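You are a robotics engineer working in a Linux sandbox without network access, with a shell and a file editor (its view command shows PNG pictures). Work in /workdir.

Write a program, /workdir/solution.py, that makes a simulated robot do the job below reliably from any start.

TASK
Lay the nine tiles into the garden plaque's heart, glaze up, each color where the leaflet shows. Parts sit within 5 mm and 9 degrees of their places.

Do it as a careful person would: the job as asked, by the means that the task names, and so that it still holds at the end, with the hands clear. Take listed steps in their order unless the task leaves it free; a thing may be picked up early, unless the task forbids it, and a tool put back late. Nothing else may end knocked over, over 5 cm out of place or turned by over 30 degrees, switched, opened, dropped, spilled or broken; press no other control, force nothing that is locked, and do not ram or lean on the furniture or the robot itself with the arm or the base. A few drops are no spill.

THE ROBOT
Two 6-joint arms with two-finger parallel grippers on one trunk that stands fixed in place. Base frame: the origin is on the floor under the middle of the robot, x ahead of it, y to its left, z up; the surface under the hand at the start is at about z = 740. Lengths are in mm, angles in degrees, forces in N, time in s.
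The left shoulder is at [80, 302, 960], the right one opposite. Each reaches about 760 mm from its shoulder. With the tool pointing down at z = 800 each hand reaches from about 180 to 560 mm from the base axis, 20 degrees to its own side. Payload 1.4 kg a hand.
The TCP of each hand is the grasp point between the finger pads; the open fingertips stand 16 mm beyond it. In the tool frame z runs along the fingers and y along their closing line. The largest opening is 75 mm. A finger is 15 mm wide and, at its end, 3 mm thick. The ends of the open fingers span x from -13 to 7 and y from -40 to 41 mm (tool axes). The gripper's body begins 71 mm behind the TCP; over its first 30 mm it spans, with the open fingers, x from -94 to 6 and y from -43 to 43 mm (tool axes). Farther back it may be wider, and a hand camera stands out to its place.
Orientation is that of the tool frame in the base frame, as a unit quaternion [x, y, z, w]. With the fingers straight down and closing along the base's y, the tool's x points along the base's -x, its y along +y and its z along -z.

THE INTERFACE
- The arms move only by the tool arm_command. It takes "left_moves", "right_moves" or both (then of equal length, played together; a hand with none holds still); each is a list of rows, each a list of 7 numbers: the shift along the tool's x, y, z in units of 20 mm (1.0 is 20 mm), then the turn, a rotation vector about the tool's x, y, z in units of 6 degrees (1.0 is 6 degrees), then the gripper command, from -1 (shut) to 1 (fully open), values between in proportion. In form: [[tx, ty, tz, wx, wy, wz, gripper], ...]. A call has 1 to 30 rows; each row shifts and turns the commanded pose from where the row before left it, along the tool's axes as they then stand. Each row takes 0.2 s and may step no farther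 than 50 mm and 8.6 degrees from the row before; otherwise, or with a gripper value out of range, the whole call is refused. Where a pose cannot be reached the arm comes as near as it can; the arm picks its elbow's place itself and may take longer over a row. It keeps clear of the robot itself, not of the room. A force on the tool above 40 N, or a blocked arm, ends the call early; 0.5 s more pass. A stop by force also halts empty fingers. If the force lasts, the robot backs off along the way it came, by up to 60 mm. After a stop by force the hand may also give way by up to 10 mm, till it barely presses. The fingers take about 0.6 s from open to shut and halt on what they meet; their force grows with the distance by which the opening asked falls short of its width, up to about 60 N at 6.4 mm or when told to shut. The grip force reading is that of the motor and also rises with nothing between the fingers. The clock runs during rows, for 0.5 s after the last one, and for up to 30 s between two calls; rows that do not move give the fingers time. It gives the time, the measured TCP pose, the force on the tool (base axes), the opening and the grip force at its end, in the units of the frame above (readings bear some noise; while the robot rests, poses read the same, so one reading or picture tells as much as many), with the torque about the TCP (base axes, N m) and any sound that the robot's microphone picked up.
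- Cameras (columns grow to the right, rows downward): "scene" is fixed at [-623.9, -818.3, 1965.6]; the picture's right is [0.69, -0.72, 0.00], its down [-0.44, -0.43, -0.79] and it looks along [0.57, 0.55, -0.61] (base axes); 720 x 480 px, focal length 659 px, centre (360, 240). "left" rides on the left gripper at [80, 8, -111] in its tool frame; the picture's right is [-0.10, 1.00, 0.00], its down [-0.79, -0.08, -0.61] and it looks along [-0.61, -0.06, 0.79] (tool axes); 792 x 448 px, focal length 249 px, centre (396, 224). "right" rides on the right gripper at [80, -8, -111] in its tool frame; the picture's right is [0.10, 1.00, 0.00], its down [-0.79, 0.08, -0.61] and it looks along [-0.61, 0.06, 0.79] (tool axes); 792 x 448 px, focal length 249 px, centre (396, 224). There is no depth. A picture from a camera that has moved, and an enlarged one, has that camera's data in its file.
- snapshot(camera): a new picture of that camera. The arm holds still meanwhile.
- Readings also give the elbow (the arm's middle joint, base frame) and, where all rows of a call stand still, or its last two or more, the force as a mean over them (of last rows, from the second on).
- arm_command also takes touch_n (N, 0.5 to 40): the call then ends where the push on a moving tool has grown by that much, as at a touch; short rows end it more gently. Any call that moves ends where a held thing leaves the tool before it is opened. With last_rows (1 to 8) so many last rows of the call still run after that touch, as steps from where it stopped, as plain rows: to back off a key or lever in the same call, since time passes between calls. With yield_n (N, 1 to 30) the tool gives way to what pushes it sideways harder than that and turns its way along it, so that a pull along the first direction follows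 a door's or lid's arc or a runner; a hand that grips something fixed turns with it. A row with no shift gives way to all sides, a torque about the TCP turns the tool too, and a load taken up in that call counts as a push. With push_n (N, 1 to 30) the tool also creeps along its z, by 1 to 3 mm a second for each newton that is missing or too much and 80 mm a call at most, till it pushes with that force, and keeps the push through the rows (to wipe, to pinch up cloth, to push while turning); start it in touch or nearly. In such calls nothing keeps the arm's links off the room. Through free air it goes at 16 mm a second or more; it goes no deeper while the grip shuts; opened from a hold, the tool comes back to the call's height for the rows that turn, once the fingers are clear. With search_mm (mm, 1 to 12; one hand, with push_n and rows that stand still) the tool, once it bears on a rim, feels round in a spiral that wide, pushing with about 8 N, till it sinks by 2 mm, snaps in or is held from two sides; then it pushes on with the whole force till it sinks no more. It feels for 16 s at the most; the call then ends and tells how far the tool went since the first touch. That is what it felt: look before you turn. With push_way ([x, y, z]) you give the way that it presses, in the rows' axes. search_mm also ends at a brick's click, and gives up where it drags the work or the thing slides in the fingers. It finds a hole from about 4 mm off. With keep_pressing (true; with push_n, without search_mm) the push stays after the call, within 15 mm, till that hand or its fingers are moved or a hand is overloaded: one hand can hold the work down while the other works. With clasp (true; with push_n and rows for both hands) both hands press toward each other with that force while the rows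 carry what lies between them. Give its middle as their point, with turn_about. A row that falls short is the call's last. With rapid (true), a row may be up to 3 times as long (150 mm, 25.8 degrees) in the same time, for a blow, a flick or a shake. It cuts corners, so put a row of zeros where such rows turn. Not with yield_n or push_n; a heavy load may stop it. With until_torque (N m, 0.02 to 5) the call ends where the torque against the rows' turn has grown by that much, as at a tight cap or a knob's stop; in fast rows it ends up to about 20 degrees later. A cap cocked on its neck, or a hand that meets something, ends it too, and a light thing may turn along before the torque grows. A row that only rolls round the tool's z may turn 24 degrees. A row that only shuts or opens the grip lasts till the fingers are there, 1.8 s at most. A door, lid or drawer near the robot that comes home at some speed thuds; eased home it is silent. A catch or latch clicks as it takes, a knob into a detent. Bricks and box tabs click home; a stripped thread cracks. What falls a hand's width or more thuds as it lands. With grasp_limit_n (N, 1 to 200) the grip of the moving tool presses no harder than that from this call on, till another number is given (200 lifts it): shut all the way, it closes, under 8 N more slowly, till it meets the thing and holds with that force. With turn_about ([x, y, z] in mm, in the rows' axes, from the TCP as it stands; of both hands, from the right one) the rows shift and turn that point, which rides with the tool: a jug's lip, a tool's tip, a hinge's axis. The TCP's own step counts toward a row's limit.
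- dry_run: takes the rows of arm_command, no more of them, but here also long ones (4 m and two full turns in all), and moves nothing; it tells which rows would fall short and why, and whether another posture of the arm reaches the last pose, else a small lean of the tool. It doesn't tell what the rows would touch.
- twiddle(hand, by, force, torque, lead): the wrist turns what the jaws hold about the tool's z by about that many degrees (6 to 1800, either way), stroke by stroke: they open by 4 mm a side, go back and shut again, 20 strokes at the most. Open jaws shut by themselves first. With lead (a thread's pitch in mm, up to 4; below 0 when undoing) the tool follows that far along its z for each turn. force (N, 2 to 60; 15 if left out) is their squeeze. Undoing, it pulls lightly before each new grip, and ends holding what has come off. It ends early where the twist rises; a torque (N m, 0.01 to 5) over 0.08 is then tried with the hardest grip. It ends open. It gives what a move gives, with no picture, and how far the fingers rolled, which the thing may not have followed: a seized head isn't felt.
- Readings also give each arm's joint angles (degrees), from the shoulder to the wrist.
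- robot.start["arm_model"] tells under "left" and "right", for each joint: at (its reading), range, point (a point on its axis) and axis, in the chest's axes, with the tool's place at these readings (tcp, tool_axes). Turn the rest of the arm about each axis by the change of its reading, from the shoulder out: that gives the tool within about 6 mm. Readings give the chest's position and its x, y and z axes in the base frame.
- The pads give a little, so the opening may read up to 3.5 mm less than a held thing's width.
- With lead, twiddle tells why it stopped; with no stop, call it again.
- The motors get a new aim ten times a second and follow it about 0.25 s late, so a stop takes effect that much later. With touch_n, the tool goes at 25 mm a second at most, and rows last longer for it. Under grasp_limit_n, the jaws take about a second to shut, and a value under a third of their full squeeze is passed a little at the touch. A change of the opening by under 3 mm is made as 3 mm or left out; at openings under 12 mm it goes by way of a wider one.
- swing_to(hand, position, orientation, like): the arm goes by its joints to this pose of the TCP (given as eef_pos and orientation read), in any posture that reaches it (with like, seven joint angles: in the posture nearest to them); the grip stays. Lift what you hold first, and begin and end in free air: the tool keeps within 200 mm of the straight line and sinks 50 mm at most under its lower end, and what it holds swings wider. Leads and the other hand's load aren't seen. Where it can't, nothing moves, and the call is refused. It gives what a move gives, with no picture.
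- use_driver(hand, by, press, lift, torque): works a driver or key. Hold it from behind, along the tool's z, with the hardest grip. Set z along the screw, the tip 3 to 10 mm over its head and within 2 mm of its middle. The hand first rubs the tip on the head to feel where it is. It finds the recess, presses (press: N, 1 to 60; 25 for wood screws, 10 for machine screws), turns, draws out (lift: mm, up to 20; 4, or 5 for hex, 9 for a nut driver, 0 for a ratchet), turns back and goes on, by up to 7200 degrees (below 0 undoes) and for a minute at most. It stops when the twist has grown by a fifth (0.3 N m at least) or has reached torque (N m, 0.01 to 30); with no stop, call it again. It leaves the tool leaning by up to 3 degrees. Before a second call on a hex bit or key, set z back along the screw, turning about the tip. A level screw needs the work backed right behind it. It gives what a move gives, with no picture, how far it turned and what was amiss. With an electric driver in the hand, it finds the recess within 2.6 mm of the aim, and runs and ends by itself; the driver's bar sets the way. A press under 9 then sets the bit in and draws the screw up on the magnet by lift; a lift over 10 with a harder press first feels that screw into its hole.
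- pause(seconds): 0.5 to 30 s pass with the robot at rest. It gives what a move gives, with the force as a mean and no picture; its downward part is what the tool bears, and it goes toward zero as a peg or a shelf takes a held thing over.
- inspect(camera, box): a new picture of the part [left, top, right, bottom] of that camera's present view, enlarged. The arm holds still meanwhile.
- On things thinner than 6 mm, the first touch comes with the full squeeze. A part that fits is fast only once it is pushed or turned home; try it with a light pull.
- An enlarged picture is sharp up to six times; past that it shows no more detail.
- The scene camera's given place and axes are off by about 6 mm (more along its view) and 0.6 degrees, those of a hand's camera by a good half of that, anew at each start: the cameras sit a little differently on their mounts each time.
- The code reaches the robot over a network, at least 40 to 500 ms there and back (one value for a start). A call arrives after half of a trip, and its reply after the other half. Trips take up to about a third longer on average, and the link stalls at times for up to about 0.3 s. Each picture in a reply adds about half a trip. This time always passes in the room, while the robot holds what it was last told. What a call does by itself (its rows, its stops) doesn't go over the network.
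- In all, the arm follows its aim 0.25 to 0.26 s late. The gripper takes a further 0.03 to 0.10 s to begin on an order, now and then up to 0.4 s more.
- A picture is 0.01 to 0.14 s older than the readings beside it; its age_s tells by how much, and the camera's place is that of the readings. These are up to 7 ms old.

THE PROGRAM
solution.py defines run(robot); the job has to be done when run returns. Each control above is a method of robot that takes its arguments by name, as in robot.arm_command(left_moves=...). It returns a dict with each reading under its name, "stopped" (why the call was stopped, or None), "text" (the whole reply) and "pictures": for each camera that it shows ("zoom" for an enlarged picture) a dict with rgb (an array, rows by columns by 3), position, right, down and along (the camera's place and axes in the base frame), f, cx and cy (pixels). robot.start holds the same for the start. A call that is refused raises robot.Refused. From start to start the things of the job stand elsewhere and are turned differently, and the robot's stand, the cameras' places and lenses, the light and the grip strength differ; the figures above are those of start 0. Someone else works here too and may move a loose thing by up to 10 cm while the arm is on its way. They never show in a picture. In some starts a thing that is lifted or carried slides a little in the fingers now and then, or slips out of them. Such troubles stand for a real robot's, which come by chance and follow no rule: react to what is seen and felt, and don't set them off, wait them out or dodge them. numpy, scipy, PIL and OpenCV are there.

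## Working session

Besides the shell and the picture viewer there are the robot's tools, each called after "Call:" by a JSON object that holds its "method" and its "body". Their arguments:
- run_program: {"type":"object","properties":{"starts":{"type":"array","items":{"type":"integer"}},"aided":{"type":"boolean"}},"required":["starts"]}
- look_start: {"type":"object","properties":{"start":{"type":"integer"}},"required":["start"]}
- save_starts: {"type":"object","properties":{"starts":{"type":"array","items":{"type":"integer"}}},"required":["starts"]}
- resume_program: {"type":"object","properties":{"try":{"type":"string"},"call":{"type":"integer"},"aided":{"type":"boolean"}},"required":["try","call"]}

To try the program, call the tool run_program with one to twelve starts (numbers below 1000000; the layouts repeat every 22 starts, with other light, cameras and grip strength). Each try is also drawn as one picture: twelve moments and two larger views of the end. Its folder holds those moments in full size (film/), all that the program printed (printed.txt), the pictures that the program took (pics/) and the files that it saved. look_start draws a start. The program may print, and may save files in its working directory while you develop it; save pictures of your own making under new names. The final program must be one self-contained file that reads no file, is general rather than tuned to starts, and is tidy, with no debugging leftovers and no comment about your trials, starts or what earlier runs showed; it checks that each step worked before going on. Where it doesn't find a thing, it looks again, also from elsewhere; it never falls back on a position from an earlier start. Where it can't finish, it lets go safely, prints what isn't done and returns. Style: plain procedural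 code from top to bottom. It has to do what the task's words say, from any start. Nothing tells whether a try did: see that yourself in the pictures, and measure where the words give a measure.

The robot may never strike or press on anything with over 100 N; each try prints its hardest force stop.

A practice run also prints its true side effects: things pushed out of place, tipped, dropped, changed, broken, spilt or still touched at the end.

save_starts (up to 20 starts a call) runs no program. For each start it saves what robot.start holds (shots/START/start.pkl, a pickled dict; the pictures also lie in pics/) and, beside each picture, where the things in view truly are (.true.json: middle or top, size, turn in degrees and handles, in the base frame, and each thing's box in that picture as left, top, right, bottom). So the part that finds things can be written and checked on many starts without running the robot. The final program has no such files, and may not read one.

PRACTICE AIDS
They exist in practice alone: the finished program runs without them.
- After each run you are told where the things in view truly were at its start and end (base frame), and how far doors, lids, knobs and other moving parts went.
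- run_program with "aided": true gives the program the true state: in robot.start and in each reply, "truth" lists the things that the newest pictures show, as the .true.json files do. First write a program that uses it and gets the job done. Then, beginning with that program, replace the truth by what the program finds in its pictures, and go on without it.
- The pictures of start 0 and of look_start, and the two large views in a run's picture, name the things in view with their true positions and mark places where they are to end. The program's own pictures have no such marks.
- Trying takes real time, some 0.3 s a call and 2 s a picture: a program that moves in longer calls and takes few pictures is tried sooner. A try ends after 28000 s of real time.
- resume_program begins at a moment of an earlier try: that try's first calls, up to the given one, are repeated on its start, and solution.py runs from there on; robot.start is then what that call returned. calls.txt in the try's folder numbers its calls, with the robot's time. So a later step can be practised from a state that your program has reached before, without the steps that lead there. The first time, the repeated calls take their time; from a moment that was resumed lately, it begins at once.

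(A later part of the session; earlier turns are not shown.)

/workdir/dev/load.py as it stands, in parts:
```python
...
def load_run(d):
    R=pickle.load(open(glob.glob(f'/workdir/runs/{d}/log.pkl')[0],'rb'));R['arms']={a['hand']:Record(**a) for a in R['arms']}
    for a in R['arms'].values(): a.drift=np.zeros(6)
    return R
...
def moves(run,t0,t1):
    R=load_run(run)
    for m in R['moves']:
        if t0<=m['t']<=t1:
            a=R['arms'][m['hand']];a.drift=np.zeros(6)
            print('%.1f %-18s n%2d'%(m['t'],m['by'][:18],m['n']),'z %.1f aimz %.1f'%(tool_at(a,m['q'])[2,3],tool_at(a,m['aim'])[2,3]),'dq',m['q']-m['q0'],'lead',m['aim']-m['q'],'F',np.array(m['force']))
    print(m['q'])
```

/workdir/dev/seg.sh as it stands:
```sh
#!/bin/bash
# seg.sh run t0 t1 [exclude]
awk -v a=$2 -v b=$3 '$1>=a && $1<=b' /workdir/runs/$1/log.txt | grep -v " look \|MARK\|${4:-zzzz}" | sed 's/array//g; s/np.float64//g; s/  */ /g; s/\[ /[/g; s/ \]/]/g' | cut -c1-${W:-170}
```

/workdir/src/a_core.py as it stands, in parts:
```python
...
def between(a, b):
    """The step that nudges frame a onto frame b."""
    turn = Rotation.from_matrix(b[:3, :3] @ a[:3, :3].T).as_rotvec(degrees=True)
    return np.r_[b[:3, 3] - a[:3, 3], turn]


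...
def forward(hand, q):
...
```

```bash
cd /workdir; for r in runs/024*; do echo == $r; grep -E "TRIAL|RESULT|  held|  closed|SETBACK|at rest|no way|set down" $r/log.txt | sed 's/array//g; s/np.float64//g; s/  */ /g; s/the commanded pose.*//; s/lead.*//' | cut -c1-130; done
```

```text
== runs/024_start0
 158.2 TRIAL red 25 7 42 3.5 right 22.5
 189.4 at rest [-0.22 0.07 0.72 -0.34 -0.8 0.05] 
 191.9 closed 50.4 51.7 22.4 [ 1.06 1.64 0.67 0.04 -1.21 -0.04]
 194.4 held red 0.91 [-0.83 2.24 -0.36 -0.09 -0.02 -0.57] lvl [-0.34 0.95] depth 7.4
 206.1 held red 0.93 [ 1.02 -2.06 -1.05 -1.36 0.41 -0.25] lvl [0.54 0.17] depth 6.6
 206.1 RESULT force 22.9 50.4
 211.4 set down [-3.92 -1.29 1.03 0.51 -0.43 0.08]
 216.2 TRIAL red 45 7 42 3.5 right 22.5
 229.8 at rest [-0.54 0.84 -1.17 -0.33 -0.65 -0.41] 
 231.9 closed 50.1 51.7 40.8 [-1.54 -0.13 -0.67 -0.37 -0.5 -0.5 ]
 234.5 held red 0.96 [-0.23 0.73 -0.24 -0.2 0.23 0.73] lvl [-0.22 0.68] depth 6.1
 246.2 held red 0.97 [-0.02 0.05 -0. -0.07 -0.05 -0.11] lvl [-0.47 0.3 ] depth 6.1
 246.2 RESULT force 41.4 50.1
 251.5 set down [-1.91 -1.39 1.19 0.15 -0.96 -0.07]
 256.9 TRIAL red 200 7 42 3.5 right 22.5
 275.9 at rest [-0.31 -0.04 1.08 -0.31 -0.9 -0.13] 
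 277.4 closed 50.1 51.7 60.3 [-0.04 -0.06 0.96 -0.22 -0.9 -0.1 ]
 279.9 held red 0.99 [ 0.36 -0.17 -0.67 -0.2 0.23 -0.28] lvl [-0.17 0.49] depth 7.3
 291.6 held red 0.98 [-0. -0.05 -0.03 -0.02 -0. 0.03] lvl [-0.51 -0.15] depth 7.3
 291.6 RESULT force 60.8 50.1
 296.9 set down [-5.02 -1.44 -0.97 -0.15 -0.39 0.02]
 301.7 TRIAL red 25 9.5 42 3.5 right 22.5
 320.7 at rest [-1.01 -0.47 0.81 -0.82 -0.46 -0.11] 
 322.1 closed 50.7 51.7 11.7 [-0.69 1.11 1.14 -0.74 -0.45 0.12]
 324.6 held red 0.99 [ 0.06 0.68 -0.38 0.04 0.03 -0.31] lvl [-0.5 1.02] depth 10.2
 336.0 held red 1.0 [-0. 0. 0. -0.02 0.01 -0.02] lvl [-0.64 0.47] depth 10.2
 336.0 RESULT force 22.5 50.4
 341.2 set down [-3.36 -0.9 0.39 0.2 -0.5 0.01]
 346.0 TRIAL red 45 9.5 42 3.5 right 22.5
 366.4 at rest [ 0.82 0.06 -0.81 -0.38 -0.78 0. ] 
 368.3 closed 50.1 51.7 41.2 [ 0.23 0.07 -0.86 -0.39 -0.73 -0.12]
 370.8 held red 0.93 [-0.31 1.13 -0.24 -0.5 1.26 -0.23] lvl [ 0.33 -0.96] depth 8.5
 382.3 held red 0.99 [ 0.14 -0.05 -0.06 0.24 -1. -0.06] lvl [-0.27 -0.74] depth 8.4
 382.3 RESULT force 41.5 50.1
 387.6 set down [-2.3 -0.42 2.21 0.18 -1.24 -0.18]
 392.4 TRIAL red 14 7 42 3.5 right 22.5
 410.6 at rest [ 0.27 -0.27 0.89 -0.48 0.23 -0. ] 
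 413.3 closed 50.4 51.7 14.3 [ 0.92 0.24 0.34 -0.37 -0.03 0.03]
 415.8 held red 0.99 [ 0.04 0.21 -0.19 -0.45 0.17 0.08] lvl [0.01 0.87] depth 7.2
 427.4 held red 0.95 [ 0.56 -1.75 -1.82 -4.97 -1.82 0.06] lvl [4.56 2.32] depth 6.2
 427.4 RESULT force 13.5 50.4
 432.9 set down [-1.83 -0.17 2.13 0.52 -1.19 0.08]
 437.7 TRIAL red 25 7 8 3.5 right 22.5
 455.5 at rest [-0.32 0.89 -0.2 0.1 -0.48 0.38] 
 457.8 closed 50.4 51.7 22.5 [-0.7 0.1 -0.53 0.18 -0.34 0.25]
 460.2 held red 1.0 [ 0.03 0.46 0.6 0.72 -0.3 -0.23] lvl [-0.98 1.9 ] depth 6.9
 471.8 held red 1.0 [-0.01 0.01 0.03 0.01 -0.02 -0.02] lvl [-0.99 2.24] depth 7.0
 471.8 RESULT force 22.4 50.4
 476.9 set down [-0.53 -0.77 0.45 0.03 -1.7 -0.09]
 481.6 TRIAL red 45 7 8 3.5 right 22.5
 500.9 at rest [ 0.12 -0.28 -0.53 0.39 -0.5 0.01] 
 502.8 closed 50.1 51.7 41.3 [-0.02 -0.29 -0.47 0.39 -0.45 -0.1 ]
 505.3 held red 1.0 [-0.29 1.41 0.16 0.49 -0.26 -0.22] lvl [-0.64 1.44] depth 6.6
 516.9 held red 1.0 [-0.03 0.04 0.07 0.04 -0.01 -0. ] lvl [-0.71 1.51] depth 6.7
 516.9 RESULT force 41.5 50.1
 521.9 set down [-0.92 0.46 1.96 -0.12 -1.67 -0.03]
 526.4 TRIAL red 200 7 8 3.5 right 22.5
 541.0 at rest [-0.19 0.32 0.11 0.16 -0.41 -0.08] 
 542.8 closed 50.1 51.7 59.6 [-0.42 0.47 0.17 0.16 -0.33 -0.05]
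 545.1 SETBACK the right arm stopped short: stopped in row 7 (right hand): the held thing left the tool; 
 557.8 TRIAL red 25 9.5 8 3.5 right 22.5
 577.3 at rest [-0.73 0.51 -0.75 0.02 -0.4 0.12] 
 579.1 closed 50.7 51.7 15.0 [-2.47 -0.58 -0.6 -0.03 0.03 0. ]
 582.2 SETBACK the right arm stopped short: stopped in row 8 (right hand): the held thing left the tool; 
 595.1 TRIAL red 45 9.5 8 3.5 right 22.5
 617.3 at rest [-1.09 0.45 -0.26 -0.14 -0.16 -0.2 ] 
 618.6 closed 50.1 51.7 39.8 [-1.16 0.89 -0.21 -0.16 -0.16 -0.13]
 621.1 held red 0.99 [ 0.27 -0.28 -0.39 -0.6 0.03 -0.31] lvl [0.39 1.29] depth 9.0
 632.7 held red 0.99 [-0.08 0.19 0.48 1.22 -0.39 0.18] lvl [-0.92 1.57] depth 9.3
 632.7 RESULT force 41.7 50.1
 637.7 set down [-4.2 -0.49 -1.71 -0.13 -0.75 -0.12]
 642.3 TRIAL red 14 7 8 3.5 right 22.5
 661.7 at rest [-1.37 0.32 -0.32 0.1 -0.2 0.05] 
 662.9 closed 57.4 51.7 0.1 [-1.26 -0.87 -0.43 0.08 -0.19 0. ]
 667.5 SETBACK the fingers did not close on the red tile
== runs/024_start3
 169.5 TRIAL red 25 7 42 3.5 right 22.5
 203.7 at rest [-1.33 -0.52 -0.89 -0.53 -0.33 0.05] 
 205.0 closed 52.1 51.7 0.0 [-1.27 -0.61 -1.05 -0.49 -0.35 -0.04]
 208.0 held red 0.95 [ 0.22 0.25 -0.3 -0.65 -0.05 -0.31] lvl [ 1.77 -1.29] depth 5.6
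 219.7 held red 0.96 [-0.02 0.04 0. 0.01 -0. -0.19] lvl [ 1.33 -1.42] depth 5.6
 219.7 RESULT force 21.2 50.2
 225.4 set down [-1.08 0.64 1.75 0.07 -1.23 0.06]
 230.4 TRIAL red 45 7 42 3.5 right 22.5
 243.4 at rest [ 1.13 0.96 0.79 -1.59 -1.26 -1.14] 
 245.8 closed 50.2 51.7 41.9 [-0.41 1.31 0.86 -1.54 -0.9 -1.26]
 248.6 held red 0.98 [ 0.06 -0.19 -0.28 -0.49 0.34 0.92] lvl [ 0.55 -0.78] depth 7.5
 260.4 held red 0.96 [ 0.04 0.02 -0.01 0.03 -0. -0.1 ] lvl [ 0.17 -0.9 ] depth 7.5
 260.4 RESULT force 42.1 50.2
 266.0 set down [ 0.27 -0.5 2.97 0.12 -1.51 0.29]
 271.0 TRIAL red 200 7 42 3.5 right 22.5
 288.0 at rest [-0.88 0.64 -0.83 -0.55 -0.7 -0.22] 
 289.9 closed 49.9 51.7 52.9 [-0.78 0.39 -0.66 -0.56 -0.73 -0.24]
 292.8 held red 0.97 [-1.07 -0.3 -0.14 -1.12 0.1 -0.88] lvl [ 1.51 -1.69] depth 6.2
 304.5 held red 0.98 [ 0.11 0.08 -0.11 0.39 0.27 -0.22] lvl [ 0.78 -1.44] depth 6.0
 304.5 RESULT force 53.1 49.9
 310.1 set down [ 0.34 1.23 2.55 0.18 -1.37 0.36]
 315.1 TRIAL red 25 9.5 42 3.5 right 22.5
 333.5 at rest [-1.17 -0.24 -0.35 -2.55 -1.36 0.07] 
 335.9 closed 50.8 51.7 25.6 [-1.62 -0.19 -0.5 -2.52 -1.26 0.05]
 338.7 held red 0.95 [ 0.33 -0.19 -0.79 -0.49 -0.11 1.14] lvl [ 1.35 -0.92] depth 8.2
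 350.5 held red 0.95 [-0.91 -0.39 0.43 0.18 0.6 0.27] lvl [ 0.41 -0.98] depth 8.5
 350.5 RESULT force 26.0 50.8
 356.0 set down [-0.17 0.3 2.01 0.3 -1.12 0.14]
 361.0 TRIAL red 45 9.5 42 3.5 right 22.5
 373.8 at rest [-1.38 0.14 -0.63 -0.92 -0.23 0.64] 
 376.0 closed 50.2 51.7 41.5 [-0.98 0.68 0.44 -0.98 -0.34 0.55]
 378.6 held red 0.97 [-0.55 -0.01 -0.64 -0.84 -0.09 -0.64] lvl [ 0.38 -0.96] depth 9.3
 390.2 held red 0.98 [-0.08 -0.05 0.05 -0.15 -0.05 -0.33] lvl [ 0.02 -1.28] depth 9.3
 390.2 RESULT force 41.8 50.2
 395.8 set down [-1.45 0.88 2.13 0.45 -0.88 0.01]
 400.8 TRIAL red 14 7 42 3.5 right 22.5
 419.4 at rest [ 0.03 -0.49 0.86 -0.78 -0.93 0.28] 
 422.1 closed 50.5 51.7 12.8 [-1.58 0.13 0.34 -0.6 -0.52 0.2 ]
 424.8 held red 0.96 [-0.64 -0.1 -0.82 -0.73 0.24 -0.51] lvl [ 0.84 -1.14] depth 6.4
 436.4 held red 0.98 [ 0.01 0.02 0. -0.06 -0.02 -0.31] lvl [ 0.57 -1.62] depth 6.4
 436.4 RESULT force 12.6 50.5
 441.9 set down [ 0.56 0.38 1.58 0.29 -1.11 -0.13]
 446.7 TRIAL red 25 7 8 3.5 right 67.5
 459.6 at rest [-0.25 1. -1.1 -0.27 -0.43 -0.47] 
 462.4 closed 50.2 51.7 21.0 [-3.6 2.18 -2.76 0.12 -0.18 -0.67]
 465.0 held red 0.99 [-0.61 0.08 0.19 0.19 -0.39 0.82] lvl [ 2.38 -0.29] depth 4.4
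 476.6 held red 1.0 [ 0.13 -0.47 0.96 -1.24 0.32 -0.39] lvl [ 2.13 -1.56] depth 5.7
 476.6 RESULT force 26.3 50.2
 481.9 set down [-3.59 1.05 -4.8 -0.02 -0.98 0.06]
 486.5 TRIAL red 45 7 8 3.5 right 247.5
 517.1 at rest [ 0.54 0.17 -0.57 -0.69 -1.06 0.11] 
 518.5 closed 50.2 51.7 42.0 [-1.72 0.8 -2.16 -0.63 -0.57 0.04]
 521.1 held red 1.0 [ 0.5 2.49 0.52 -0.74 0.46 0.48] lvl [ 1.14 -1.26] depth 5.5
 532.7 held red 1.0 [ 0.02 0.01 -0.02 -0.13 0.12 -0.14] lvl [ 1.26 -1.46] depth 5.5
 532.7 RESULT force 42.2 50.2
 538.1 set down [-0.58 1.01 2.21 0.24 -1.55 -0.11]
 542.6 TRIAL red 200 7 8 3.5 right 247.5
 569.6 at rest [-1.21 0.02 0.29 -0.56 -0.4 -0.07] 
 571.2 closed 49.9 51.7 52.9 [-0.74 -0.05 0.59 -0.66 -0.42 -0.23]
 573.8 held red 1.0 [ 0.14 1.02 -0.59 -0.81 0.24 0.04] lvl [ 0.4 -1.01] depth 7.1
 585.5 held red 1.0 [-0.02 -0.02 -0.05 -0.08 0.04 -0.01] lvl [ 0.54 -1.11] depth 7.1
 585.5 RESULT force 52.9 49.9
 590.7 set down [-1.57 1.1 -2.91 0.35 -1.23 0.01]
 595.3 TRIAL red 25 9.5 8 3.5 right 247.5
 616.2 at rest [-0.01 -1.24 0.28 -0.73 -0.74 0.09] 
 617.6 closed 50.8 51.7 14.4 [-1.32 -0.82 -1.01 -0.67 -0.56 -0.11]
 620.2 held red 0.98 [ 0.27 1.35 -0.2 -1.16 0.67 0.13] lvl [-0.48 -1.16] depth 8.4
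 631.9 held red 0.99 [-0.12 -0.18 -0.17 0.02 -0.14 0.27] lvl [-0.11 -1.21] depth 8.3
 631.9 RESULT force 21.0 50.5
 637.3 set down [-5.21 4.04 -9.94 0.47 -0.16 0.15]
 641.7 TRIAL red 45 9.5 8 3.5 right 247.5
 658.0 at rest [ 0.28 -0.06 0.53 -0.76 -0.71 -0.12] 
 659.4 closed 50.5 51.7 42.0 [ 1.79 -1.24 0.57 -0.85 -0.99 -0.2 ]
 661.8 held red 0.99 [ 0.47 1.13 1.07 -1.25 0.49 -1.02] lvl [ 0.51 -1.95] depth 11.4
 673.6 held red 0.99 [-0.02 0.05 0.06 0.04 -0.08 0.05] lvl [ 0.51 -1.83] depth 11.4
 673.6 RESULT force 42.0 50.5
 679.0 set down [-4.3 2.26 -4.51 0.67 0.28 -0.18]
 683.6 TRIAL red 14 7 8 3.5 right 247.5
 705.4 at rest [-0.33 -1.36 0.2 -0.49 -0.44 0.13] 
 707.0 closed 51.1 51.7 0.0 [-2.76 0.55 -6.92 -0.29 0.12 0.14]
 709.6 held red 0.62 [ 4.46 6.74 1.32 7.69 -2.99 3.72] lvl [5.41 6.65] depth -0.8
 721.7 held red 0.62 [ 2.31 3.41 -6.37 -13.13 3.06 3.87] lvl [-0.88 -5.08] depth -3.3
 721.7 SETBACK the red tile is not seen in the fingers
```

```bash
cd /workdir/dev; python3 - <<'E'
exec(open('load.py').read())
moves('024_start3',683,710)
moves('024_start3',631,638)
moves('024_start3',446,463)
E
cd ..; W=150 dev/seg.sh 024_start3 683 708
```

```text
683.6 hoist/rise         n12 z 864.5 aimz 878.2 dq [ -0.07 -10.32  -0.99   7.03  -0.11   0.1 ] lead [-0.09 -1.56  0.05 -0.06 -0.45 -0.28] F [ 1.3 -0.9 -1.6]
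686.5 travel/fly         n 6 z 858.6 aimz 865.0 dq [ 0.37 -1.    3.23  2.18  1.    1.54] lead [ 0.09 -0.88  0.22  0.45  0.4   0.44] F [-0.9 -0.3 -2.1]
690.7 travel/reach_down  n 8 z 789.7 aimz 793.7 dq [ 0.31  7.58  0.54 -7.99  0.16  0.11] lead [ 0.23 -0.83  0.72 -0.59  0.37  0.51] F [ 4.8 -1.9  0.7]
693.1 trim/come_down     n 4 z 786.8 aimz 783.1 dq [ 0.67 -0.01  0.74 -1.22  0.15  1.43] lead [ 0.13 -0.04  0.91 -0.54  0.27 -0.09] F [ 3.6 -1.2  0.3]
694.6 trim/come_down     n 4 z 780.1 aimz 783.1 dq [-0.02  0.24  1.02 -0.6   0.11 -0.5 ] lead [-0.01 -0.29 -0.11 -0.1   0.17 -0.08] F [-7.3  2.5 -0.5]
696.2 trim/come_down     n 4 z 784.3 aimz 781.0 dq [-0.16 -0.22 -0.51 -0.6  -0.11 -0.1 ] lead [ 0.04  0.17  0.4  -0.15  0.28 -0.05] F [-13.5   3.7   0.9]
697.7 trim/come_down     n 4 z 783.0 aimz 782.9 dq [-0.05  0.3  -0.3   0.4   0.01 -0.  ] lead [ 0.07 -0.35  0.7  -0.17  0.26 -0.06] F [10.5 -3.1 -0.8]
699.7 hoist/come_down    n 6 z 755.7 aimz 751.2 dq [ 0.03  1.77  2.67 -3.03  0.09  0.  ] lead [ 0.08  1.48 -1.97  0.85  0.17 -0.08] F [-13.1   3.1   0.7]
702.2 trim/reach_down    n 4 z 772.6 aimz 765.5 dq [ 0.25 -1.03 -1.72  0.28  0.06 -0.29] lead [ 0.17  0.4   0.78 -0.33  0.18  0.19] F [ 1.5 -0.6  0.9]
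703.8 trim/reach_down    n 4 z 757.9 aimz 763.3 dq [-0.03  0.78  1.78 -0.11  0.01  0.1 ] lead [ 0.12 -0.13 -1.    0.61  0.17  0.11] F [-12.1   3.9  -0.1]
705.4 trim/reach_down    n 4 z 760.9 aimz 765.8 dq [ 0.09 -0.68  0.69 -0.92  0.    0.2 ] lead [-0.02  0.28 -1.69  1.12  0.16 -0.17] F [ 4.  -1.  -0.4]
707.0 set_fingers/take   n 3 z 768.0 aimz 768.7 dq [-0.11 -0.21 -1.21  0.8   0.   -0.1 ] lead [ 0.09  0.16 -0.49  0.32  0.16 -0.07] F [14.6 -4.5 -1.5]
709.6 hoist/rise         n 8 z 823.3 aimz 832.9 dq [ 0.04 -6.4   0.21  4.42 -0.01 -0.  ] lead [ 0.05 -0.73 -0.7   0.2   0.17 -0.07] F [14.6 -4.6 -0.1]
[-35.92  18.71  89.79  67.78  88.61  -6.  ]
634.7 travel/set_down    n 6 z 817.9 aimz 814.9 dq [-0.36  0.49 -3.66  2.64 -0.61 -0.03] lead [-0.34  1.99 -3.14  1.79 -0.8  -0.5 ] F [-9.8  2.8 -2.4]
637.3 hoist/set_down     n 9 z 773.0 aimz 768.1 dq [-0.4   6.47 -2.52 -3.31 -0.3  -0.4 ] lead [ 0.01  0.89 -0.62 -0.19 -0.5  -0.29] F [-7.   2.4  0. ]
[-35.92  18.71  89.79  67.78  88.61  -6.  ]
446.7 hoist/rise         n13 z 867.4 aimz 875.7 dq [  0.05 -13.15  -0.71   8.68  -0.28  -0.11] lead [-0.18 -1.3   0.41  0.3  -0.31 -0.2 ] F [ 1.2  0.1 -2.5]
452.4 travel/fly         n19 z 869.3 aimz 865.0 dq [  7.02  26.06 -55.19  64.04  21.32 -45.64] lead [ 0.22  0.27  0.5  -0.46  0.54 -0.24] F [-10.    1.1  -2.4]
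456.7 travel/reach_down  n 8 z 795.3 aimz 791.6 dq [  0.4    2.17  12.88 -14.64   0.28  -0.39] lead [ 0.17  0.08  0.73 -0.63  0.3  -0.16] F [ 1.1 -0.3  0.3]
459.6 hoist/come_down    n 7 z 760.9 aimz 754.7 dq [ 0.01  4.29 -0.22 -2.95  0.1  -0.46] lead [ 0.21  0.8  -0.1  -0.37  0.3  -0.19] F [-3.3 -0.1  1.2]
462.4 set_fingers/take   n 3 z 763.0 aimz 766.9 dq [ 0.07  0.51 -1.37  0.54  0.32 -0.14] lead [ 0.11 -0.56  0.2  -0.36  0.1  -0.09] F [12.7 -2.8  0.5]
[-35.92  18.71  89.79  67.78  88.61  -6.  ]
 683.6 locate red 0.99 [0.54 -1.79 -0. -0. 0. -0.43] cam [-0.02 -0.06 0.17] place 
 683.6 TRIAL red 14 7 8 3.5 right 247.5
 687.5 locate red 1.0 [-0.59 1.8 -0. 0. 0. 0.28] cam [-0.02 0.05 0.8] place 
 690.7 locate red 0.98 [1.16 0.58 -0. -0. -0. -0.07] cam [-0.2 -0.1 1.49] place 
 699.7 down [4.4 -1.13 6.57 -0.73 -1.33 0.02] lead [0.08 1.48 -1.97 0.85 0.17 -0.08]
 699.7 locate red 1.0 [-1.24 -0.69 0. 0. 0. 0.39] cam [-0.04 -0.02 1.31] place 
 705.4 at rest [-0.33 -1.36 0.2 -0.49 -0.44 0.13] lead [-0.02 0.28 -1.69 1.12 0.16 -0.17]
 707.0 closed 51.1 51.7 0.0 [-2.76 0.55 -6.92 -0.29 0.12 0.14]
```

```bash
cd /workdir; cat dev/x12.py | head -40; ls runs/0{13,14,15,16,18,19}*; head -c 2500 runs/019_start10/printed.txt; head -30 runs/019_start10/log.txt | cut -c1-200
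```

```text
import os
def trim2(cell, arm, goal, hold, across, upward, rounds, variant):
    hist = []
    for k in range(rounds):
        miss, slope = between(tool_of(arm) @ hold, goal), jacobian(arm, arm.q, hold)
        hist.append('%.1f/%.1f' % (np.hypot(*miss[:2]), miss[2]))
        if np.hypot(*miss[:2]) < across and abs(miss[2]) < upward and abs(miss[5]) < across:
            break
        step = np.clip(miss[2] / slope[2, 1], -0.7, 0.7) * (abs(miss[2]) > 0.8 * upward)
        miss, slope = (miss - step * slope[:, 1])[[0, 1, 5]], slope[[0, 1, 5]]
        aim = arm.aim + 0.8 * NIMBLE @ slope.T @ np.linalg.solve(slope @ NIMBLE @ slope.T, miss)
        n = 3 if variant == 'A' else 2
        aim[1:n] = (arm.q + sag(arm))[1:n]
        jolt = 1.4 * np.sign(step) + 1.7 * step
        send(cell, arm, [within_limits(aim + (0, j, 0, 0, 0, shiver)) for j, shiver in ((jolt, 1), (step, -1), (step, 0.7), (step, 0))])
    log('TRIM', variant, len(hist) - 1, ' '.join(hist), 'lead', arm.aim - arm.q)
def run(robot):
    cell = Record(robot=robot, arms=[make_arm(robot, hand) for hand in SIDE], plaque=make_plaque(), survey=[],
                  tiles=[make_tile(name) for name in PATTERN], charted=np.zeros(np.array(MAP_SHAPE) // 4, bool))
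    begin(cell)
    rng = np.random.default_rng(1)
    try:
        get_bearings(cell)
        for name in ('teal', 'purple', 'red'):
            tile = [t for t in cell.tiles if t.name == name][0]
            if tile.lost: find_again(cell, tile)
            way, stop = plan_move(cell, tile)
            take(cell, tile, way); arm = way.arm
            for trial in range(8):
                variant = 'AB'[trial % 2]
                lean = (5, 20, 32, 42)[trial // 2]
                az = -SIDE[arm.hand] * rng.uniform(0, 45)
                goal = tool_pose(shoulder(arm.hand) * (1, 1, 0) + direction(az) * (390 + 4.5 * lean) + 830 * UP, az + rng.uniform(-20, 20), lean)
                travel(cell, arm, shifted(goal, 35 * UP)); log('lean', lean, name)
                trim2(cell, arm, goal, np.eye(4), 1.5, np.inf, 8, variant)
                hoist(cell, arm, goal)
                trim2(cell, arm, goal, np.eye(4), 2.5, 1.5, 8, variant)
                for d in (4, 1.5):
                    goal = shifted(goal, d * direction(rng.uniform(0, 360)))
                    trim2(cell, arm, goal, np.eye(4), 0.7, 1.5, 8, variant)
runs/013_start10:
calls.txt
film
film.png
log.pkl
log.txt
pics
printed.txt
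solution.py

runs/014_start10:
calls.txt
film
film.png
log.pkl
log.txt
pics
printed.txt
solution.py

runs/015_start1:
calls.txt
film
film.png
log.pkl
log.txt
pics
printed.txt
solution.py

runs/015_start10:
calls.txt
film
film.png
log.pkl
log.txt
pics
printed.txt
solution.py

runs/016_start10:
calls.txt
film
film.png
log.pkl
log.txt
pics
printed.txt
solution.py

runs/016_start3:
calls.txt
film
film.png
log.pkl
log.txt
pics
printed.txt
solution.py

runs/018_start10:
calls.txt
film
film.png
log.txt
pics
printed.txt
solution.py

runs/019_start10:
calls.txt
film
film.png
log.txt
pics
printed.txt
solution.py
   8.4 start drift in tool axes [ 0.85 -0.73  1.11 -0.01  0.23  0.05]
   9.2 /workdir/runs/019_start10 10
  48.8 shiver drift in tool axes [ 1.24  2.51  0.19  0.04  0.2  -0.06]
  99.2 shiver+2 still drift in tool axes [ 1.73  2.73 -1.3  -0.   -0.01  0.04]
 139.5 shiver x3 drift in tool axes [ 1.42 -0.16  1.14  0.03  0.45 -0.  ]
 169.5 y +5 -5 drift in tool axes [2.11 0.51 1.21 0.04 0.31 0.07]
 199.7 y +0.5 -0.5 drift in tool axes [ 2.13  0.61  0.24 -0.01  0.37 -0.04]
 244.9 y +0.15x4 -0.6 drift in tool axes [ 0.16 -5.29  0.09  0.08  0.19 -0.11]
 275.6 roll +1 -1 drift in tool axes [ 0.45 -0.26  1.   -0.02  0.08 -0.07]
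 356.3 3 shivers a call drift in tool axes [ 4.92  7.57  0.7  -0.    0.13 -0.05]
```

```bash
cd /workdir/dev; python3 - <<'E'
exec(open('load.py').read())
import collections
for run in ('024_start3','024_start0','023_start1','023_start19'):
    R=load_run(run);M=R['moves']
    rows=[]
    for a,m in zip(M,M[1:]):
        if m['hand']==a['hand'] and m['by'].startswith(('trim','set_f','hoist')):
            rows.append((m['by'].split('/')[0],m['q'][2],m['q'][2]-a['q'][2],m['aim'][2]-m['q'][2]))
    for k in ('trim','set_fingers','hoist'):
        r=np.array([x[1:] for x in rows if x[0]==k])
        if len(r):
            print(run,k,len(r),'|dq3| quantiles',np.quantile(abs(r[:,1]),(.5,.75,.9,.97)),'lead',np.quantile(r[:,2],(.03,.25,.5,.75,.97)))
    r=np.array([x[1:] for x in rows if x[0]=='trim'])
    for lo,hi in((25,50),(50,70),(70,90),(90,110),(110,160)):
        s=r[(r[:,0]>lo)&(r[:,0]<=hi)]
        if len(s): print('   q3',lo,hi,len(s),np.quantile(abs(s[:,1]),(.5,.75,.9,.97)))
E
```

```text
024_start3 trim 50 |dq3| quantiles [0.19 0.51 0.77 1.46] lead [-0.99 -0.3  -0.06  0.16  0.85]
024_start3 set_fingers 24 |dq3| quantiles [0.18 0.55 0.85 1.58] lead [-0.74 -0.43 -0.24 -0.01  1.35]
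024_start3 hoist 49 |dq3| quantiles [0.4  0.88 1.34 2.35] lead [-1.6  -0.63 -0.1   0.07  0.52]
   q3 25 50 32 [0.43 0.67 1.   1.85]
   q3 90 110 18 [0.03 0.11 0.18 0.28]
024_start0 trim 55 |dq3| quantiles [0.04 0.09 0.13 0.26] lead [-0.19 -0.07 -0.02  0.12  0.29]
024_start0 set_fingers 24 |dq3| quantiles [0.02 0.06 0.11 0.15] lead [-0.4  -0.23 -0.11 -0.05  0.08]
024_start0 hoist 44 |dq3| quantiles [0.13 0.2  0.47 0.77] lead [-0.39 -0.25 -0.12 -0.05  0.16]
   q3 70 90 55 [0.04 0.09 0.13 0.26]
023_start1 trim 16 |dq3| quantiles [0.1  0.19 0.21 0.25] lead [-0.5  -0.32 -0.21 -0.16 -0.05]
023_start1 set_fingers 6 |dq3| quantiles [0.11 0.17 0.19 0.2 ] lead [-0.54 -0.46 -0.33 -0.27 -0.23]
023_start1 hoist 39 |dq3| quantiles [0.1  0.23 0.41 0.67] lead [-0.7  -0.58 -0.47 -0.27  0.3 ]
   q3 70 90 8 [0.08 0.15 0.23 0.27]
   q3 90 110 6 [0.11 0.17 0.19 0.2 ]
   q3 110 160 2 [0.16 0.18 0.2  0.21]
023_start19 trim 13 |dq3| quantiles [0.17 0.31 0.37 0.44] lead [-0.42 -0.3  -0.2  -0.05  0.23]
023_start19 set_fingers 6 |dq3| quantiles [0.15 0.2  0.22 0.24] lead [-0.44 -0.38 -0.3  -0.29 -0.25]
023_start19 hoist 38 |dq3| quantiles [0.15 0.34 0.45 0.55] lead [-0.66 -0.42 -0.29 -0.17  0.13]
   q3 25 50 5 [0.31 0.33 0.36 0.37]
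   q3 50 70 6 [0.18 0.24 0.36 0.44]
   q3 70 90 2 [0.08 0.08 0.08 0.08]
```

```bash
cd /workdir/dev; python3 - <<'E'
exec(open('load.py').read())
R=load_run('024_start3');M=R['moves']
for m in M:
    if 446<m['t']<720 and m['hand']=='right':
        a=R['arms']['right']
        print('%.1f %-14s'%(m['t'],m['by'][:14]),'q3 %.1f aim3 %.1f'%(m['q'][2],m['aim'][2]),'lead',(m['aim']-m['q'])[1:4],'tcp miss',between(forward('right',m['q']),forward('right',m['aim']))[:3].round(1),'Fx %.0f'%m['force'][0])
E
```

```text
446.7 hoist/rise     q3 92.9 aim3 93.3 lead [-1.3   0.41  0.3 ] tcp miss [-1.5 -0.4  8.4] Fx 1
452.4 travel/fly     q3 37.8 aim3 38.3 lead [ 0.27  0.5  -0.46] tcp miss [-0.1  0.3 -4.4] Fx -10
456.7 travel/reach_d q3 52.4 aim3 53.1 lead [ 0.08  0.73 -0.63] tcp miss [-0.9  0.8 -3.8] Fx 1
459.6 hoist/come_dow q3 53.2 aim3 53.1 lead [ 0.8  -0.1  -0.37] tcp miss [-0.2  1.  -6.3] Fx -3
462.4 set_fingers/ta q3 52.9 aim3 53.1 lead [-0.56  0.2  -0.36] tcp miss [2.5 0.3 4. ] Fx 13
465.0 hoist/rise     q3 53.1 aim3 53.1 lead [-1.16  0.01  0.14] tcp miss [ 2.2 -0.1 10. ] Fx 5
468.3 travel/trial   q3 81.4 aim3 81.8 lead [-1.24  0.37 -0.43] tcp miss [2.3 0.1 7.8] Fx 7
470.9 travel/trial   q3 53.1 aim3 54.2 lead [-0.21  1.05 -0.73] tcp miss [-1.4 -1.4 -2.9] Fx -8
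479.3 travel/set_dow q3 48.5 aim3 47.2 lead [ 0.87 -1.25  0.93] tcp miss [-0.5 -1.6 -2. ] Fx 1
481.9 hoist/set_down q3 47.1 aim3 47.2 lead [ 0.89  0.15 -0.44] tcp miss [-2.  -1.  -8.4] Fx -0
483.3 set_fingers/le q3 47.2 aim3 47.2 lead [-0.19  0.03 -0.16] tcp miss [ 1.  -1.2  1.5] Fx -0
486.5 hoist/rise     q3 46.9 aim3 47.2 lead [-1.6   0.34 -0.27] tcp miss [ 2.  -1.4 12.4] Fx -0
493.6 travel/fly     q3 28.6 aim3 28.5 lead [ 0.6  -0.14  0.14] tcp miss [-1.5 -2.4 -4.6] Fx -8
499.7 travel/fly     q3 33.0 aim3 32.9 lead [-1.05 -0.04  0.07] tcp miss [ 1.4 -2.3  9.3] Fx -3
503.9 travel/reach_d q3 46.9 aim3 47.3 lead [-1.01  0.39 -0.49] tcp miss [ 2.3 -3.5  7. ] Fx 7
506.3 trim/come_down q3 47.6 aim3 47.3 lead [ 0.32 -0.31  0.19] tcp miss [-0.9 -2.8 -1.5] Fx -7
507.9 trim/come_down q3 47.2 aim3 47.3 lead [-0.08  0.12 -0.17] tcp miss [-0.2 -2.   0.1] Fx -6
509.8 hoist/come_dow q3 48.5 aim3 47.3 lead [ 1.67 -1.2   0.79] tcp miss [-3.1 -0.4 -9.5] Fx 1
512.3 trim/reach_dow q3 48.3 aim3 47.3 lead [ 0.34 -0.97  0.51] tcp miss [ 1.2 -1.   1.3] Fx 2
514.0 trim/reach_dow q3 47.9 aim3 47.3 lead [ 0.05 -0.61  0.16] tcp miss [ 1.7 -2.8  2.3] Fx -14
515.5 trim/reach_dow q3 48.0 aim3 47.3 lead [-0.32 -0.67  0.21] tcp miss [ 3.  -2.5  5.8] Fx -0
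517.1 trim/reach_dow q3 48.1 aim3 47.3 lead [ 0.09 -0.83  0.16] tcp miss [ 2.7 -2.1  2.9] Fx -4
518.5 set_fingers/ta q3 47.9 aim3 47.3 lead [ 0.02 -0.6   0.36] tcp miss [ 1.  -1.7  2.4] Fx 13
521.1 hoist/rise     q3 48.1 aim3 47.3 lead [-0.94 -0.79  0.55] tcp miss [ 2.8 -2.3 11.8] Fx 6
524.4 travel/trial   q3 78.7 aim3 79.2 lead [-1.44  0.52 -0.45] tcp miss [2.9 2.3 8.8] Fx 7
527.0 travel/trial   q3 47.9 aim3 47.5 lead [ 0.38 -0.41  0.48] tcp miss [-1.6 -1.  -1.6] Fx 2
535.5 travel/set_dow q3 44.9 aim3 43.7 lead [ 0.8  -1.15  0.85] tcp miss [-0.1  1.1 -1.6] Fx -5
538.1 hoist/set_down q3 44.7 aim3 43.7 lead [ 0.68 -0.95  0.49] tcp miss [ 0.9  1.6 -1.4] Fx 6
539.5 set_fingers/le q3 44.1 aim3 43.7 lead [-0.13 -0.41 -0.14] tcp miss [ 3.2 -0.   3.3] Fx -5
542.6 hoist/rise     q3 43.5 aim3 43.7 lead [-1.07  0.2  -0.04] tcp miss [1.2 0.7 8.6] Fx 11
545.7 travel/fly     q3 30.4 aim3 29.7 lead [ 0.58 -0.64  2.27] tcp miss [-8.3  1.5 -3.3] Fx -10
549.9 travel/reach_d q3 46.5 aim3 46.1 lead [-0.21 -0.36  0.16] tcp miss [ 1.4 -0.4  3.3] Fx -1
552.3 trim/come_down q3 46.1 aim3 46.1 lead [0.2  0.05 0.06] tcp miss [-1.2  0.5 -2.2] Fx -4
553.8 trim/come_down q3 45.4 aim3 46.1 lead [-0.06  0.72 -0.28] tcp miss [-2.2  0.5 -2.8] Fx 3
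555.6 trim/come_down q3 45.9 aim3 46.1 lead [ 0.    0.25 -0.21] tcp miss [-0.5 -0.6 -1.2] Fx 10
557.2 trim/come_down q3 45.9 aim3 46.1 lead [-0.15  0.25 -0.17] tcp miss [-0.2 -0.1  0. ] Fx -2
559.4 hoist/come_dow q3 46.5 aim3 46.1 lead [ 1.29 -0.33  0.18] tcp miss [ -3.6   1.1 -10. ] Fx 0
561.7 trim/reach_dow q3 46.9 aim3 46.1 lead [-0.07 -0.76  0.59] tcp miss [1.7 0.2 3.8] Fx 7
563.3 trim/reach_dow q3 46.3 aim3 46.1 lead [ 0.36 -0.19  0.13] tcp miss [-0.4  1.4 -2.5] Fx 8
564.9 trim/reach_dow q3 46.9 aim3 46.1 lead [ 0.11 -0.81  0.63] tcp miss [1.2 0.3 2.5] Fx 6
566.5 trim/reach_dow q3 46.4 aim3 46.1 lead [ 0.09 -0.25  0.36] tcp miss [-0.6  0.6  0.2] Fx 3
568.1 trim/reach_dow q3 46.7 aim3 46.1 lead [ 0.07 -0.54  0.2 ] tcp miss [1.6 0.5 1.8] Fx -5
569.6 trim/reach_dow q3 46.6 aim3 46.1 lead [-0.08 -0.47  0.49] tcp miss [0.5 0.3 2.7] Fx 7
571.2 set_fingers/ta q3 46.8 aim3 46.1 lead [-0.   -0.65  0.59] tcp miss [0.9 0.3 2.8] Fx -2
573.8 hoist/rise     q3 45.6 aim3 46.1 lead [-2.05  0.55 -0.38] tcp miss [ 3.8 -1.3 15.5] Fx 6
577.1 travel/trial   q3 78.4 aim3 78.0 lead [-1.01 -0.39  0.29] tcp miss [3.9 0.9 9.4] Fx 6
579.7 travel/trial   q3 45.9 aim3 45.1 lead [ 0.54 -0.76  0.45] tcp miss [-0.7 -2.4 -1.3] Fx -9
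588.1 travel/set_dow q3 42.3 aim3 41.2 lead [ 0.85 -1.09  0.74] tcp miss [-0.6 -0.4 -2.2] Fx -9
590.7 hoist/set_down q3 42.2 aim3 41.2 lead [ 1.31 -0.98  0.16] tcp miss [-0.3  0.1 -6.9] Fx -5
592.1 set_fingers/le q3 39.8 aim3 41.2 lead [-0.72  1.44 -0.74] tcp miss [-1.3  1.2  0.1] Fx -8
595.3 hoist/rise     q3 40.4 aim3 41.2 lead [-1.11  0.81 -0.72] tcp miss [ 1.4 -0.3  6.4] Fx -4
598.2 travel/fly     q3 29.6 aim3 28.4 lead [ 0.88 -1.22  3.18] tcp miss [-10.2   2.2  -3.5] Fx -12
602.7 travel/reach_d q3 44.3 aim3 43.9 lead [ 0.61 -0.37  0.4 ] tcp miss [-1.5  0.5 -4. ] Fx 4
605.1 trim/come_down q3 44.2 aim3 43.9 lead [ 0.44 -0.3   0.07] tcp miss [-0.1  1.4 -2.7] Fx -8
607.3 hoist/come_dow q3 43.7 aim3 43.9 lead [ 0.91  0.23 -0.01] tcp miss [-4.4  1.7 -9.3] Fx 1
609.8 trim/reach_dow q3 44.5 aim3 43.9 lead [ 0.24 -0.58  0.77] tcp miss [-1.1  1.4  0.2] Fx -6
611.4 trim/reach_dow q3 43.7 aim3 43.9 lead [-0.21  0.19 -0.02] tcp miss [0.1 0.9 0.9] Fx -11
613.0 trim/reach_dow q3 43.6 aim3 43.9 lead [-0.5   0.33 -0.11] tcp miss [0.7 0.5 2.8] Fx 9
614.6 trim/reach_dow q3 44.1 aim3 43.9 lead [-0.21 -0.17  0.26] tcp miss [0.5 0.6 2.5] Fx -9
616.2 trim/reach_dow q3 43.9 aim3 43.9 lead [-0.17  0.01  0.05] tcp miss [-0.  -0.5  1.4] Fx -6
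617.6 set_fingers/ta q3 43.3 aim3 43.9 lead [-0.19  0.58 -0.17] tcp miss [-1.7 -0.1 -1.1] Fx 5
620.2 hoist/rise     q3 45.0 aim3 43.9 lead [-1.31 -1.1   0.54] tcp miss [ 5.6 -1.6 16.5] Fx -1
623.6 travel/trial   q3 77.7 aim3 77.9 lead [-1.35  0.25  0.02] tcp miss [2.5 1.8 9.2] Fx 7
626.2 travel/trial   q3 45.4 aim3 44.4 lead [ 0.73 -1.    0.57] tcp miss [-0.9 -3.5 -1.9] Fx -9
634.7 travel/set_dow q3 41.0 aim3 37.9 lead [ 1.99 -3.14  1.79] tcp miss [ 0.8 -1.  -3. ] Fx -10
637.3 hoist/set_down q3 38.5 aim3 37.9 lead [ 0.89 -0.62 -0.19] tcp miss [ 1.   1.3 -4.9] Fx -7
638.7 set_fingers/le q3 37.7 aim3 37.9 lead [-0.09  0.17 -0.19] tcp miss [0.8 1.5 0.3] Fx -9
641.7 hoist/rise     q3 37.4 aim3 37.9 lead [-1.47  0.48 -0.48] tcp miss [ 2.3 -0.8 11.4] Fx -2
645.0 travel/fly     q3 30.0 aim3 31.5 lead [-1.69  1.46  0.81] tcp miss [-6.2  0.8  7.6] Fx 8
649.1 travel/reach_d q3 35.6 aim3 36.5 lead [ 0.21  0.9  -0.8 ] tcp miss [-1.1  0.6 -6.1] Fx -8
651.5 trim/come_down q3 35.4 aim3 36.5 lead [ 0.02  1.09 -0.67] tcp miss [-1.9  1.6 -5.4] Fx -11
653.7 hoist/come_dow q3 37.5 aim3 36.5 lead [ 1.56 -1.04  0.68] tcp miss [-3.7  1.  -9.7] Fx -3
656.2 trim/reach_dow q3 36.4 aim3 36.5 lead [ 0.44  0.07 -0.1 ] tcp miss [-1.5  0.3 -4.5] Fx -8
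658.0 trim/reach_dow q3 36.2 aim3 36.5 lead [-0.24  0.32 -0.26] tcp miss [0.4 0.1 0.5] Fx 14
659.4 set_fingers/ta q3 36.7 aim3 36.5 lead [ 0.21 -0.21 -0.28] tcp miss [ 1.2 -0.8 -1.1] Fx -16
661.8 hoist/rise     q3 37.8 aim3 36.5 lead [-1.04 -1.32  0.72] tcp miss [ 4.9 -1.  15.3] Fx -1
665.3 travel/trial   q3 75.0 aim3 74.8 lead [-1.06 -0.23 -0.09] tcp miss [4.8 1.4 9.3] Fx 8
667.9 travel/trial   q3 38.6 aim3 37.0 lead [ 1.13 -1.65  0.42] tcp miss [ 1.5 -2.7 -2.5] Fx -12
676.4 travel/set_dow q3 32.6 aim3 29.9 lead [ 1.37 -2.7   1.37] tcp miss [ 1.4 -0.4  0.2] Fx -2
679.0 hoist/set_down q3 31.7 aim3 29.9 lead [ 1.11 -1.82  0.85] tcp miss [ 0.9  0.4 -1.6] Fx -4
680.4 set_fingers/le q3 30.8 aim3 29.9 lead [-0.14 -0.94  0.36] tcp miss [ 2.8 -0.7  5.8] Fx 8
683.6 hoist/rise     q3 29.8 aim3 29.9 lead [-1.56  0.05 -0.06] tcp miss [ 2.1 -0.2 14.2] Fx 1
686.5 travel/fly     q3 31.6 aim3 31.8 lead [-0.88  0.22  0.45] tcp miss [-1.1 -0.1  6.4] Fx -1
690.7 travel/reach_d q3 30.7 aim3 31.4 lead [-0.83  0.72 -0.59] tcp miss [2.3 0.4 4.1] Fx 5
693.1 trim/come_down q3 30.5 aim3 31.4 lead [-0.04  0.91 -0.54] tcp miss [-1.4  0.9 -3.8] Fx 4
694.6 trim/come_down q3 31.5 aim3 31.4 lead [-0.29 -0.11 -0.1 ] tcp miss [ 1.5 -1.   3.1] Fx -7
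696.2 trim/come_down q3 31.0 aim3 31.4 lead [ 0.17  0.4  -0.15] tcp miss [-1.7  0.  -3.5] Fx -14
697.7 trim/come_down q3 30.7 aim3 31.4 lead [-0.35  0.7  -0.17] tcp miss [-1.3  0.3 -0.2] Fx 10
699.7 hoist/come_dow q3 33.4 aim3 31.4 lead [ 1.48 -1.97  0.85] tcp miss [ 0.3  0.2 -4.6] Fx -13
702.2 trim/reach_dow q3 30.6 aim3 31.4 lead [ 0.4   0.78 -0.33] tcp miss [-2.8  1.9 -7.3] Fx 2
703.8 trim/reach_dow q3 32.4 aim3 31.4 lead [-0.13 -1.    0.61] tcp miss [ 2.5 -0.1  5.5] Fx -12
705.4 trim/reach_dow q3 33.1 aim3 31.4 lead [ 0.28 -1.69  1.12] tcp miss [ 1.6 -1.2  5. ] Fx 4
707.0 set_fingers/ta q3 31.9 aim3 31.4 lead [ 0.16 -0.49  0.32] tcp miss [0.3 0.3 0.7] Fx 15
709.6 hoist/rise     q3 32.1 aim3 31.4 lead [-0.73 -0.7   0.2 ] tcp miss [ 3.3 -1.   9.9] Fx 15
713.2 travel/trial   q3 71.7 aim3 72.4 lead [-1.    0.72 -0.43] tcp miss [ 0.2 -0.4  4.7] Fx 6
715.9 travel/trial   q3 29.6 aim3 31.1 lead [-0.95  1.49 -1.57] tcp miss [ 2.  -2.8  2. ] Fx -3
```

```bash
cd /workdir; grep -E "PLAN|SETBACK|  closed" runs/021_start3/log.txt | sed 's/array//g; s/np.float64//g; s/  */ /g; s/the commanded pose.*//' | awk '$1>1100' | cut -c1-100 | head -60; W=150 dev/seg.sh 024_start0 541 600
```

```text
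1109.6 closed 52.1 51.7 0.0 [0.58 0.97 0.99 0.42 0.39 0.06]
1139.3 SETBACK the pink tile did not come to rest over its place
1153.6 PLAN pink ('right', (112.5), 42, '', 'direct') None
1174.1 closed 50.5 51.7 13.1 [-0.29 -0.29 0.52 0.91 -0.06 -0.1 ]
1176.7 SETBACK the right arm stopped short: stopped in row 8 (right hand): the held thing left the t
1203.3 PLAN pink ('right', (112.5), 42, '', 'direct') None
1243.2 closed 50.2 51.7 24.9 [-0.54 0.19 0.24 0.76 -0.37 -0. ]
1298.3 SETBACK the pink tile did not come to rest over its place
1313.0 PLAN pink ('right', (112.5), 42, '', 'direct') None
1331.4 closed 50.5 51.7 21.1 [-1.35 0.84 0.12 0.77 -0.16 0.09]
1374.0 SETBACK the pink tile did not come to rest over its place
1389.0 PLAN purple ('right', (315.0), 0, '', 'direct') None
1417.2 closed 35.0 35.7 17.1 [-3.32 -1.28 -2.56 -0.21 -0.37 -0.15]
1475.4 SETBACK the right arm stopped short: stopped in row 3 (right hand): the force on the tool pas
1493.5 PLAN purple ('right', (90.0), 21, '', 'direct') None
1520.8 closed 34.7 35.7 25.5 [-1.46 0.31 0.96 0.47 -1.6 -0.33]
1563.8 PLAN yellow None None
1563.8 PLAN orange ('left', (315.0), 15, '', (([375., 0.]), 0)) None
1597.7 closed 50.8 51.6 14.4 [-1.24 0.39 -2.27 0.05 -0.34 0.11]
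1613.0 PLAN orange ('right', (120.0), 42, '', 'direct') None
1652.6 closed 50.8 51.6 17.2 [-1.73 -0.7 -0.09 0.48 -0.11 -0.04]
1751.3 SETBACK the right arm stopped short: stopped in row 4 (right hand): the force on the tool pas
1770.3 PLAN orange ('right', (120.0), 42, '', 'direct') None
1792.4 closed 50.8 51.6 21.2 [-0.34 1.07 0.93 0.39 -2.33 0.05]
1835.0 PLAN white None None
1835.0 PLAN pink ('right', (112.5), 42, '', 'direct') None
1861.8 closed 50.5 51.7 12.2 [-3.05 -2.24 -2.43 0.49 1.12 -0.46]
1867.0 SETBACK the right arm stopped short: stopped in row 6 (right hand): the held thing left the t
1878.0 PLAN pink ('right', (112.5), 42, '', 'direct') None
1907.8 closed 50.2 51.7 24.7 [-1.07 -0.66 -0.56 -0.19 0.7 0.13]
1947.2 SETBACK the pink tile did not come to rest over its place
1961.6 PLAN pink ('right', (112.5), 42, '', 'direct') None
1977.1 closed 52.4 51.7 0.0 [-0.68 0.09 0.79 0.63 -0.25 0.17]
2015.3 SETBACK the pink tile did not come to rest over its place
2030.0 PLAN pink ('right', (112.5), 42, '', 'direct') None
2047.4 closed 50.5 51.7 14.0 [-1.33 1. 0.56 0.72 -0.12 -0.11]
2089.4 SETBACK the pink tile did not come to rest over its place
2104.0 PLAN pink ('right', (112.5), 42, '', 'direct') None
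2123.8 closed 50.2 51.7 21.4 [-0.81 -0.26 -0.35 0.69 -0.02 -0.25]
2168.4 SETBACK the pink tile did not come to rest over its place
2183.1 PLAN pink ('right', (112.5), 42, '', 'direct') None
2205.7 closed 50.2 51.7 20.9 [-1.89 -1.23 -1.95 0.52 0.07 0.24]
2234.9 SETBACK the pink tile did not come to rest over its place
2249.6 PLAN pink ('right', (112.5), 42, '', 'direct') None
2268.9 closed 52.1 51.7 0.1 [-1.86 0.26 -1.43 0.65 -0.11 0.33]
2292.1 SETBACK the plaque is not in sight
2316.3 PLAN pink ('right', (112.5), 42, '', 'direct') None
2332.7 closed 51.5 51.7 0.1 [-0.56 0.11 -0.12 0.54 -0.06 0.08]
2378.4 SETBACK the pink tile did not come to rest over its place
2393.3 PLAN pink ('right', (112.5), 42, '', 'direct') None
2413.0 closed 52.7 51.7 0.1 [ 0.02 0.63 0.19 0.69 0.03 -0.1 ]
2449.1 SETBACK the pink tile did not come to rest over its place
2464.1 PLAN yellow None None
2470.1 PLAN white None None
2470.1 PLAN pink ('right', (112.5), 42, '', 'direct') None
2507.5 closed 50.2 51.7 21.0 [-0.49 -0.33 -0.54 1.16 -0.78 -0.11]
2543.7 SETBACK the pink tile did not come to rest over its place
2558.5 PLAN pink ('right', (112.5), 42, '', 'direct') None
2578.3 closed 50.5 51.7 16.8 [-2.5 -0.69 -1.23 0.25 0.23 0.07]
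2581.7 SETBACK the right arm stopped short: stopped in row 7 (right hand): the held thing left the t
 541.0 at rest [-0.19 0.32 0.11 0.16 -0.41 -0.08] lead [-0. -0.2 -0.07 -0.3 -0.16 -0.15]
 542.8 closed 50.1 51.7 59.6 [-0.42 0.47 0.17 0.16 -0.33 -0.05]
 545.1 TEXT stopped in row 7 (right hand): the held thing left the tool; the commanded pose is now the measured one ['stopped in row 7 (right hand): t
 545.1 SETBACK the right arm stopped short: stopped in row 7 (right hand): the held thing left the tool; the commanded pose is now the measured one
 557.8 locate red 1.0 [1.36 1.22 -0. 0. -0. -99.17] cam [-0.33 -0.12 3.93] place 
 557.8 TRIAL red 25 9.5 8 3.5 right 22.5
 565.9 locate red 0.93 [-2.39 -4.6 0. -0. 0. -0.2] cam [-0.13 0.05 3.44] place 
 569.1 locate red 0.98 [0.28 1.89 0. -0. -0. 0.11] cam [-0.11 0.11 0.84] place 
 575.1 down [0.89 0.22 0.41 -0.04 -0.88 0.11] lead [-0.1 0.94 -0.05 -0.25 0.06 -0.15]
 575.1 locate red 0.99 [0.06 0.69 0. 0. 0. -0.01] cam [-0.01 -0.12 0.65] place 
 577.3 at rest [-0.73 0.51 -0.75 0.02 -0.4 0.12] lead [-0.05 -0.24 -0.02 -0.44 0.06 -0.2]
 579.1 closed 50.7 51.7 15.0 [-2.47 -0.58 -0.6 -0.03 0.03 0.]
 582.2 TEXT stopped in row 8 (right hand): the held thing left the tool; the commanded pose is now the measured one ['stopped in row 8 (right hand): t
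 582.2 SETBACK the right arm stopped short: stopped in row 8 (right hand): the held thing left the tool; the commanded pose is now the measured one
 595.1 locate red 1.0 [2.52 -1.48 -0. 0. -0. -96.75] cam [-0.29 -0.06 3.75] place 
 595.1 TRIAL red 45 9.5 8 3.5 right 22.5
```

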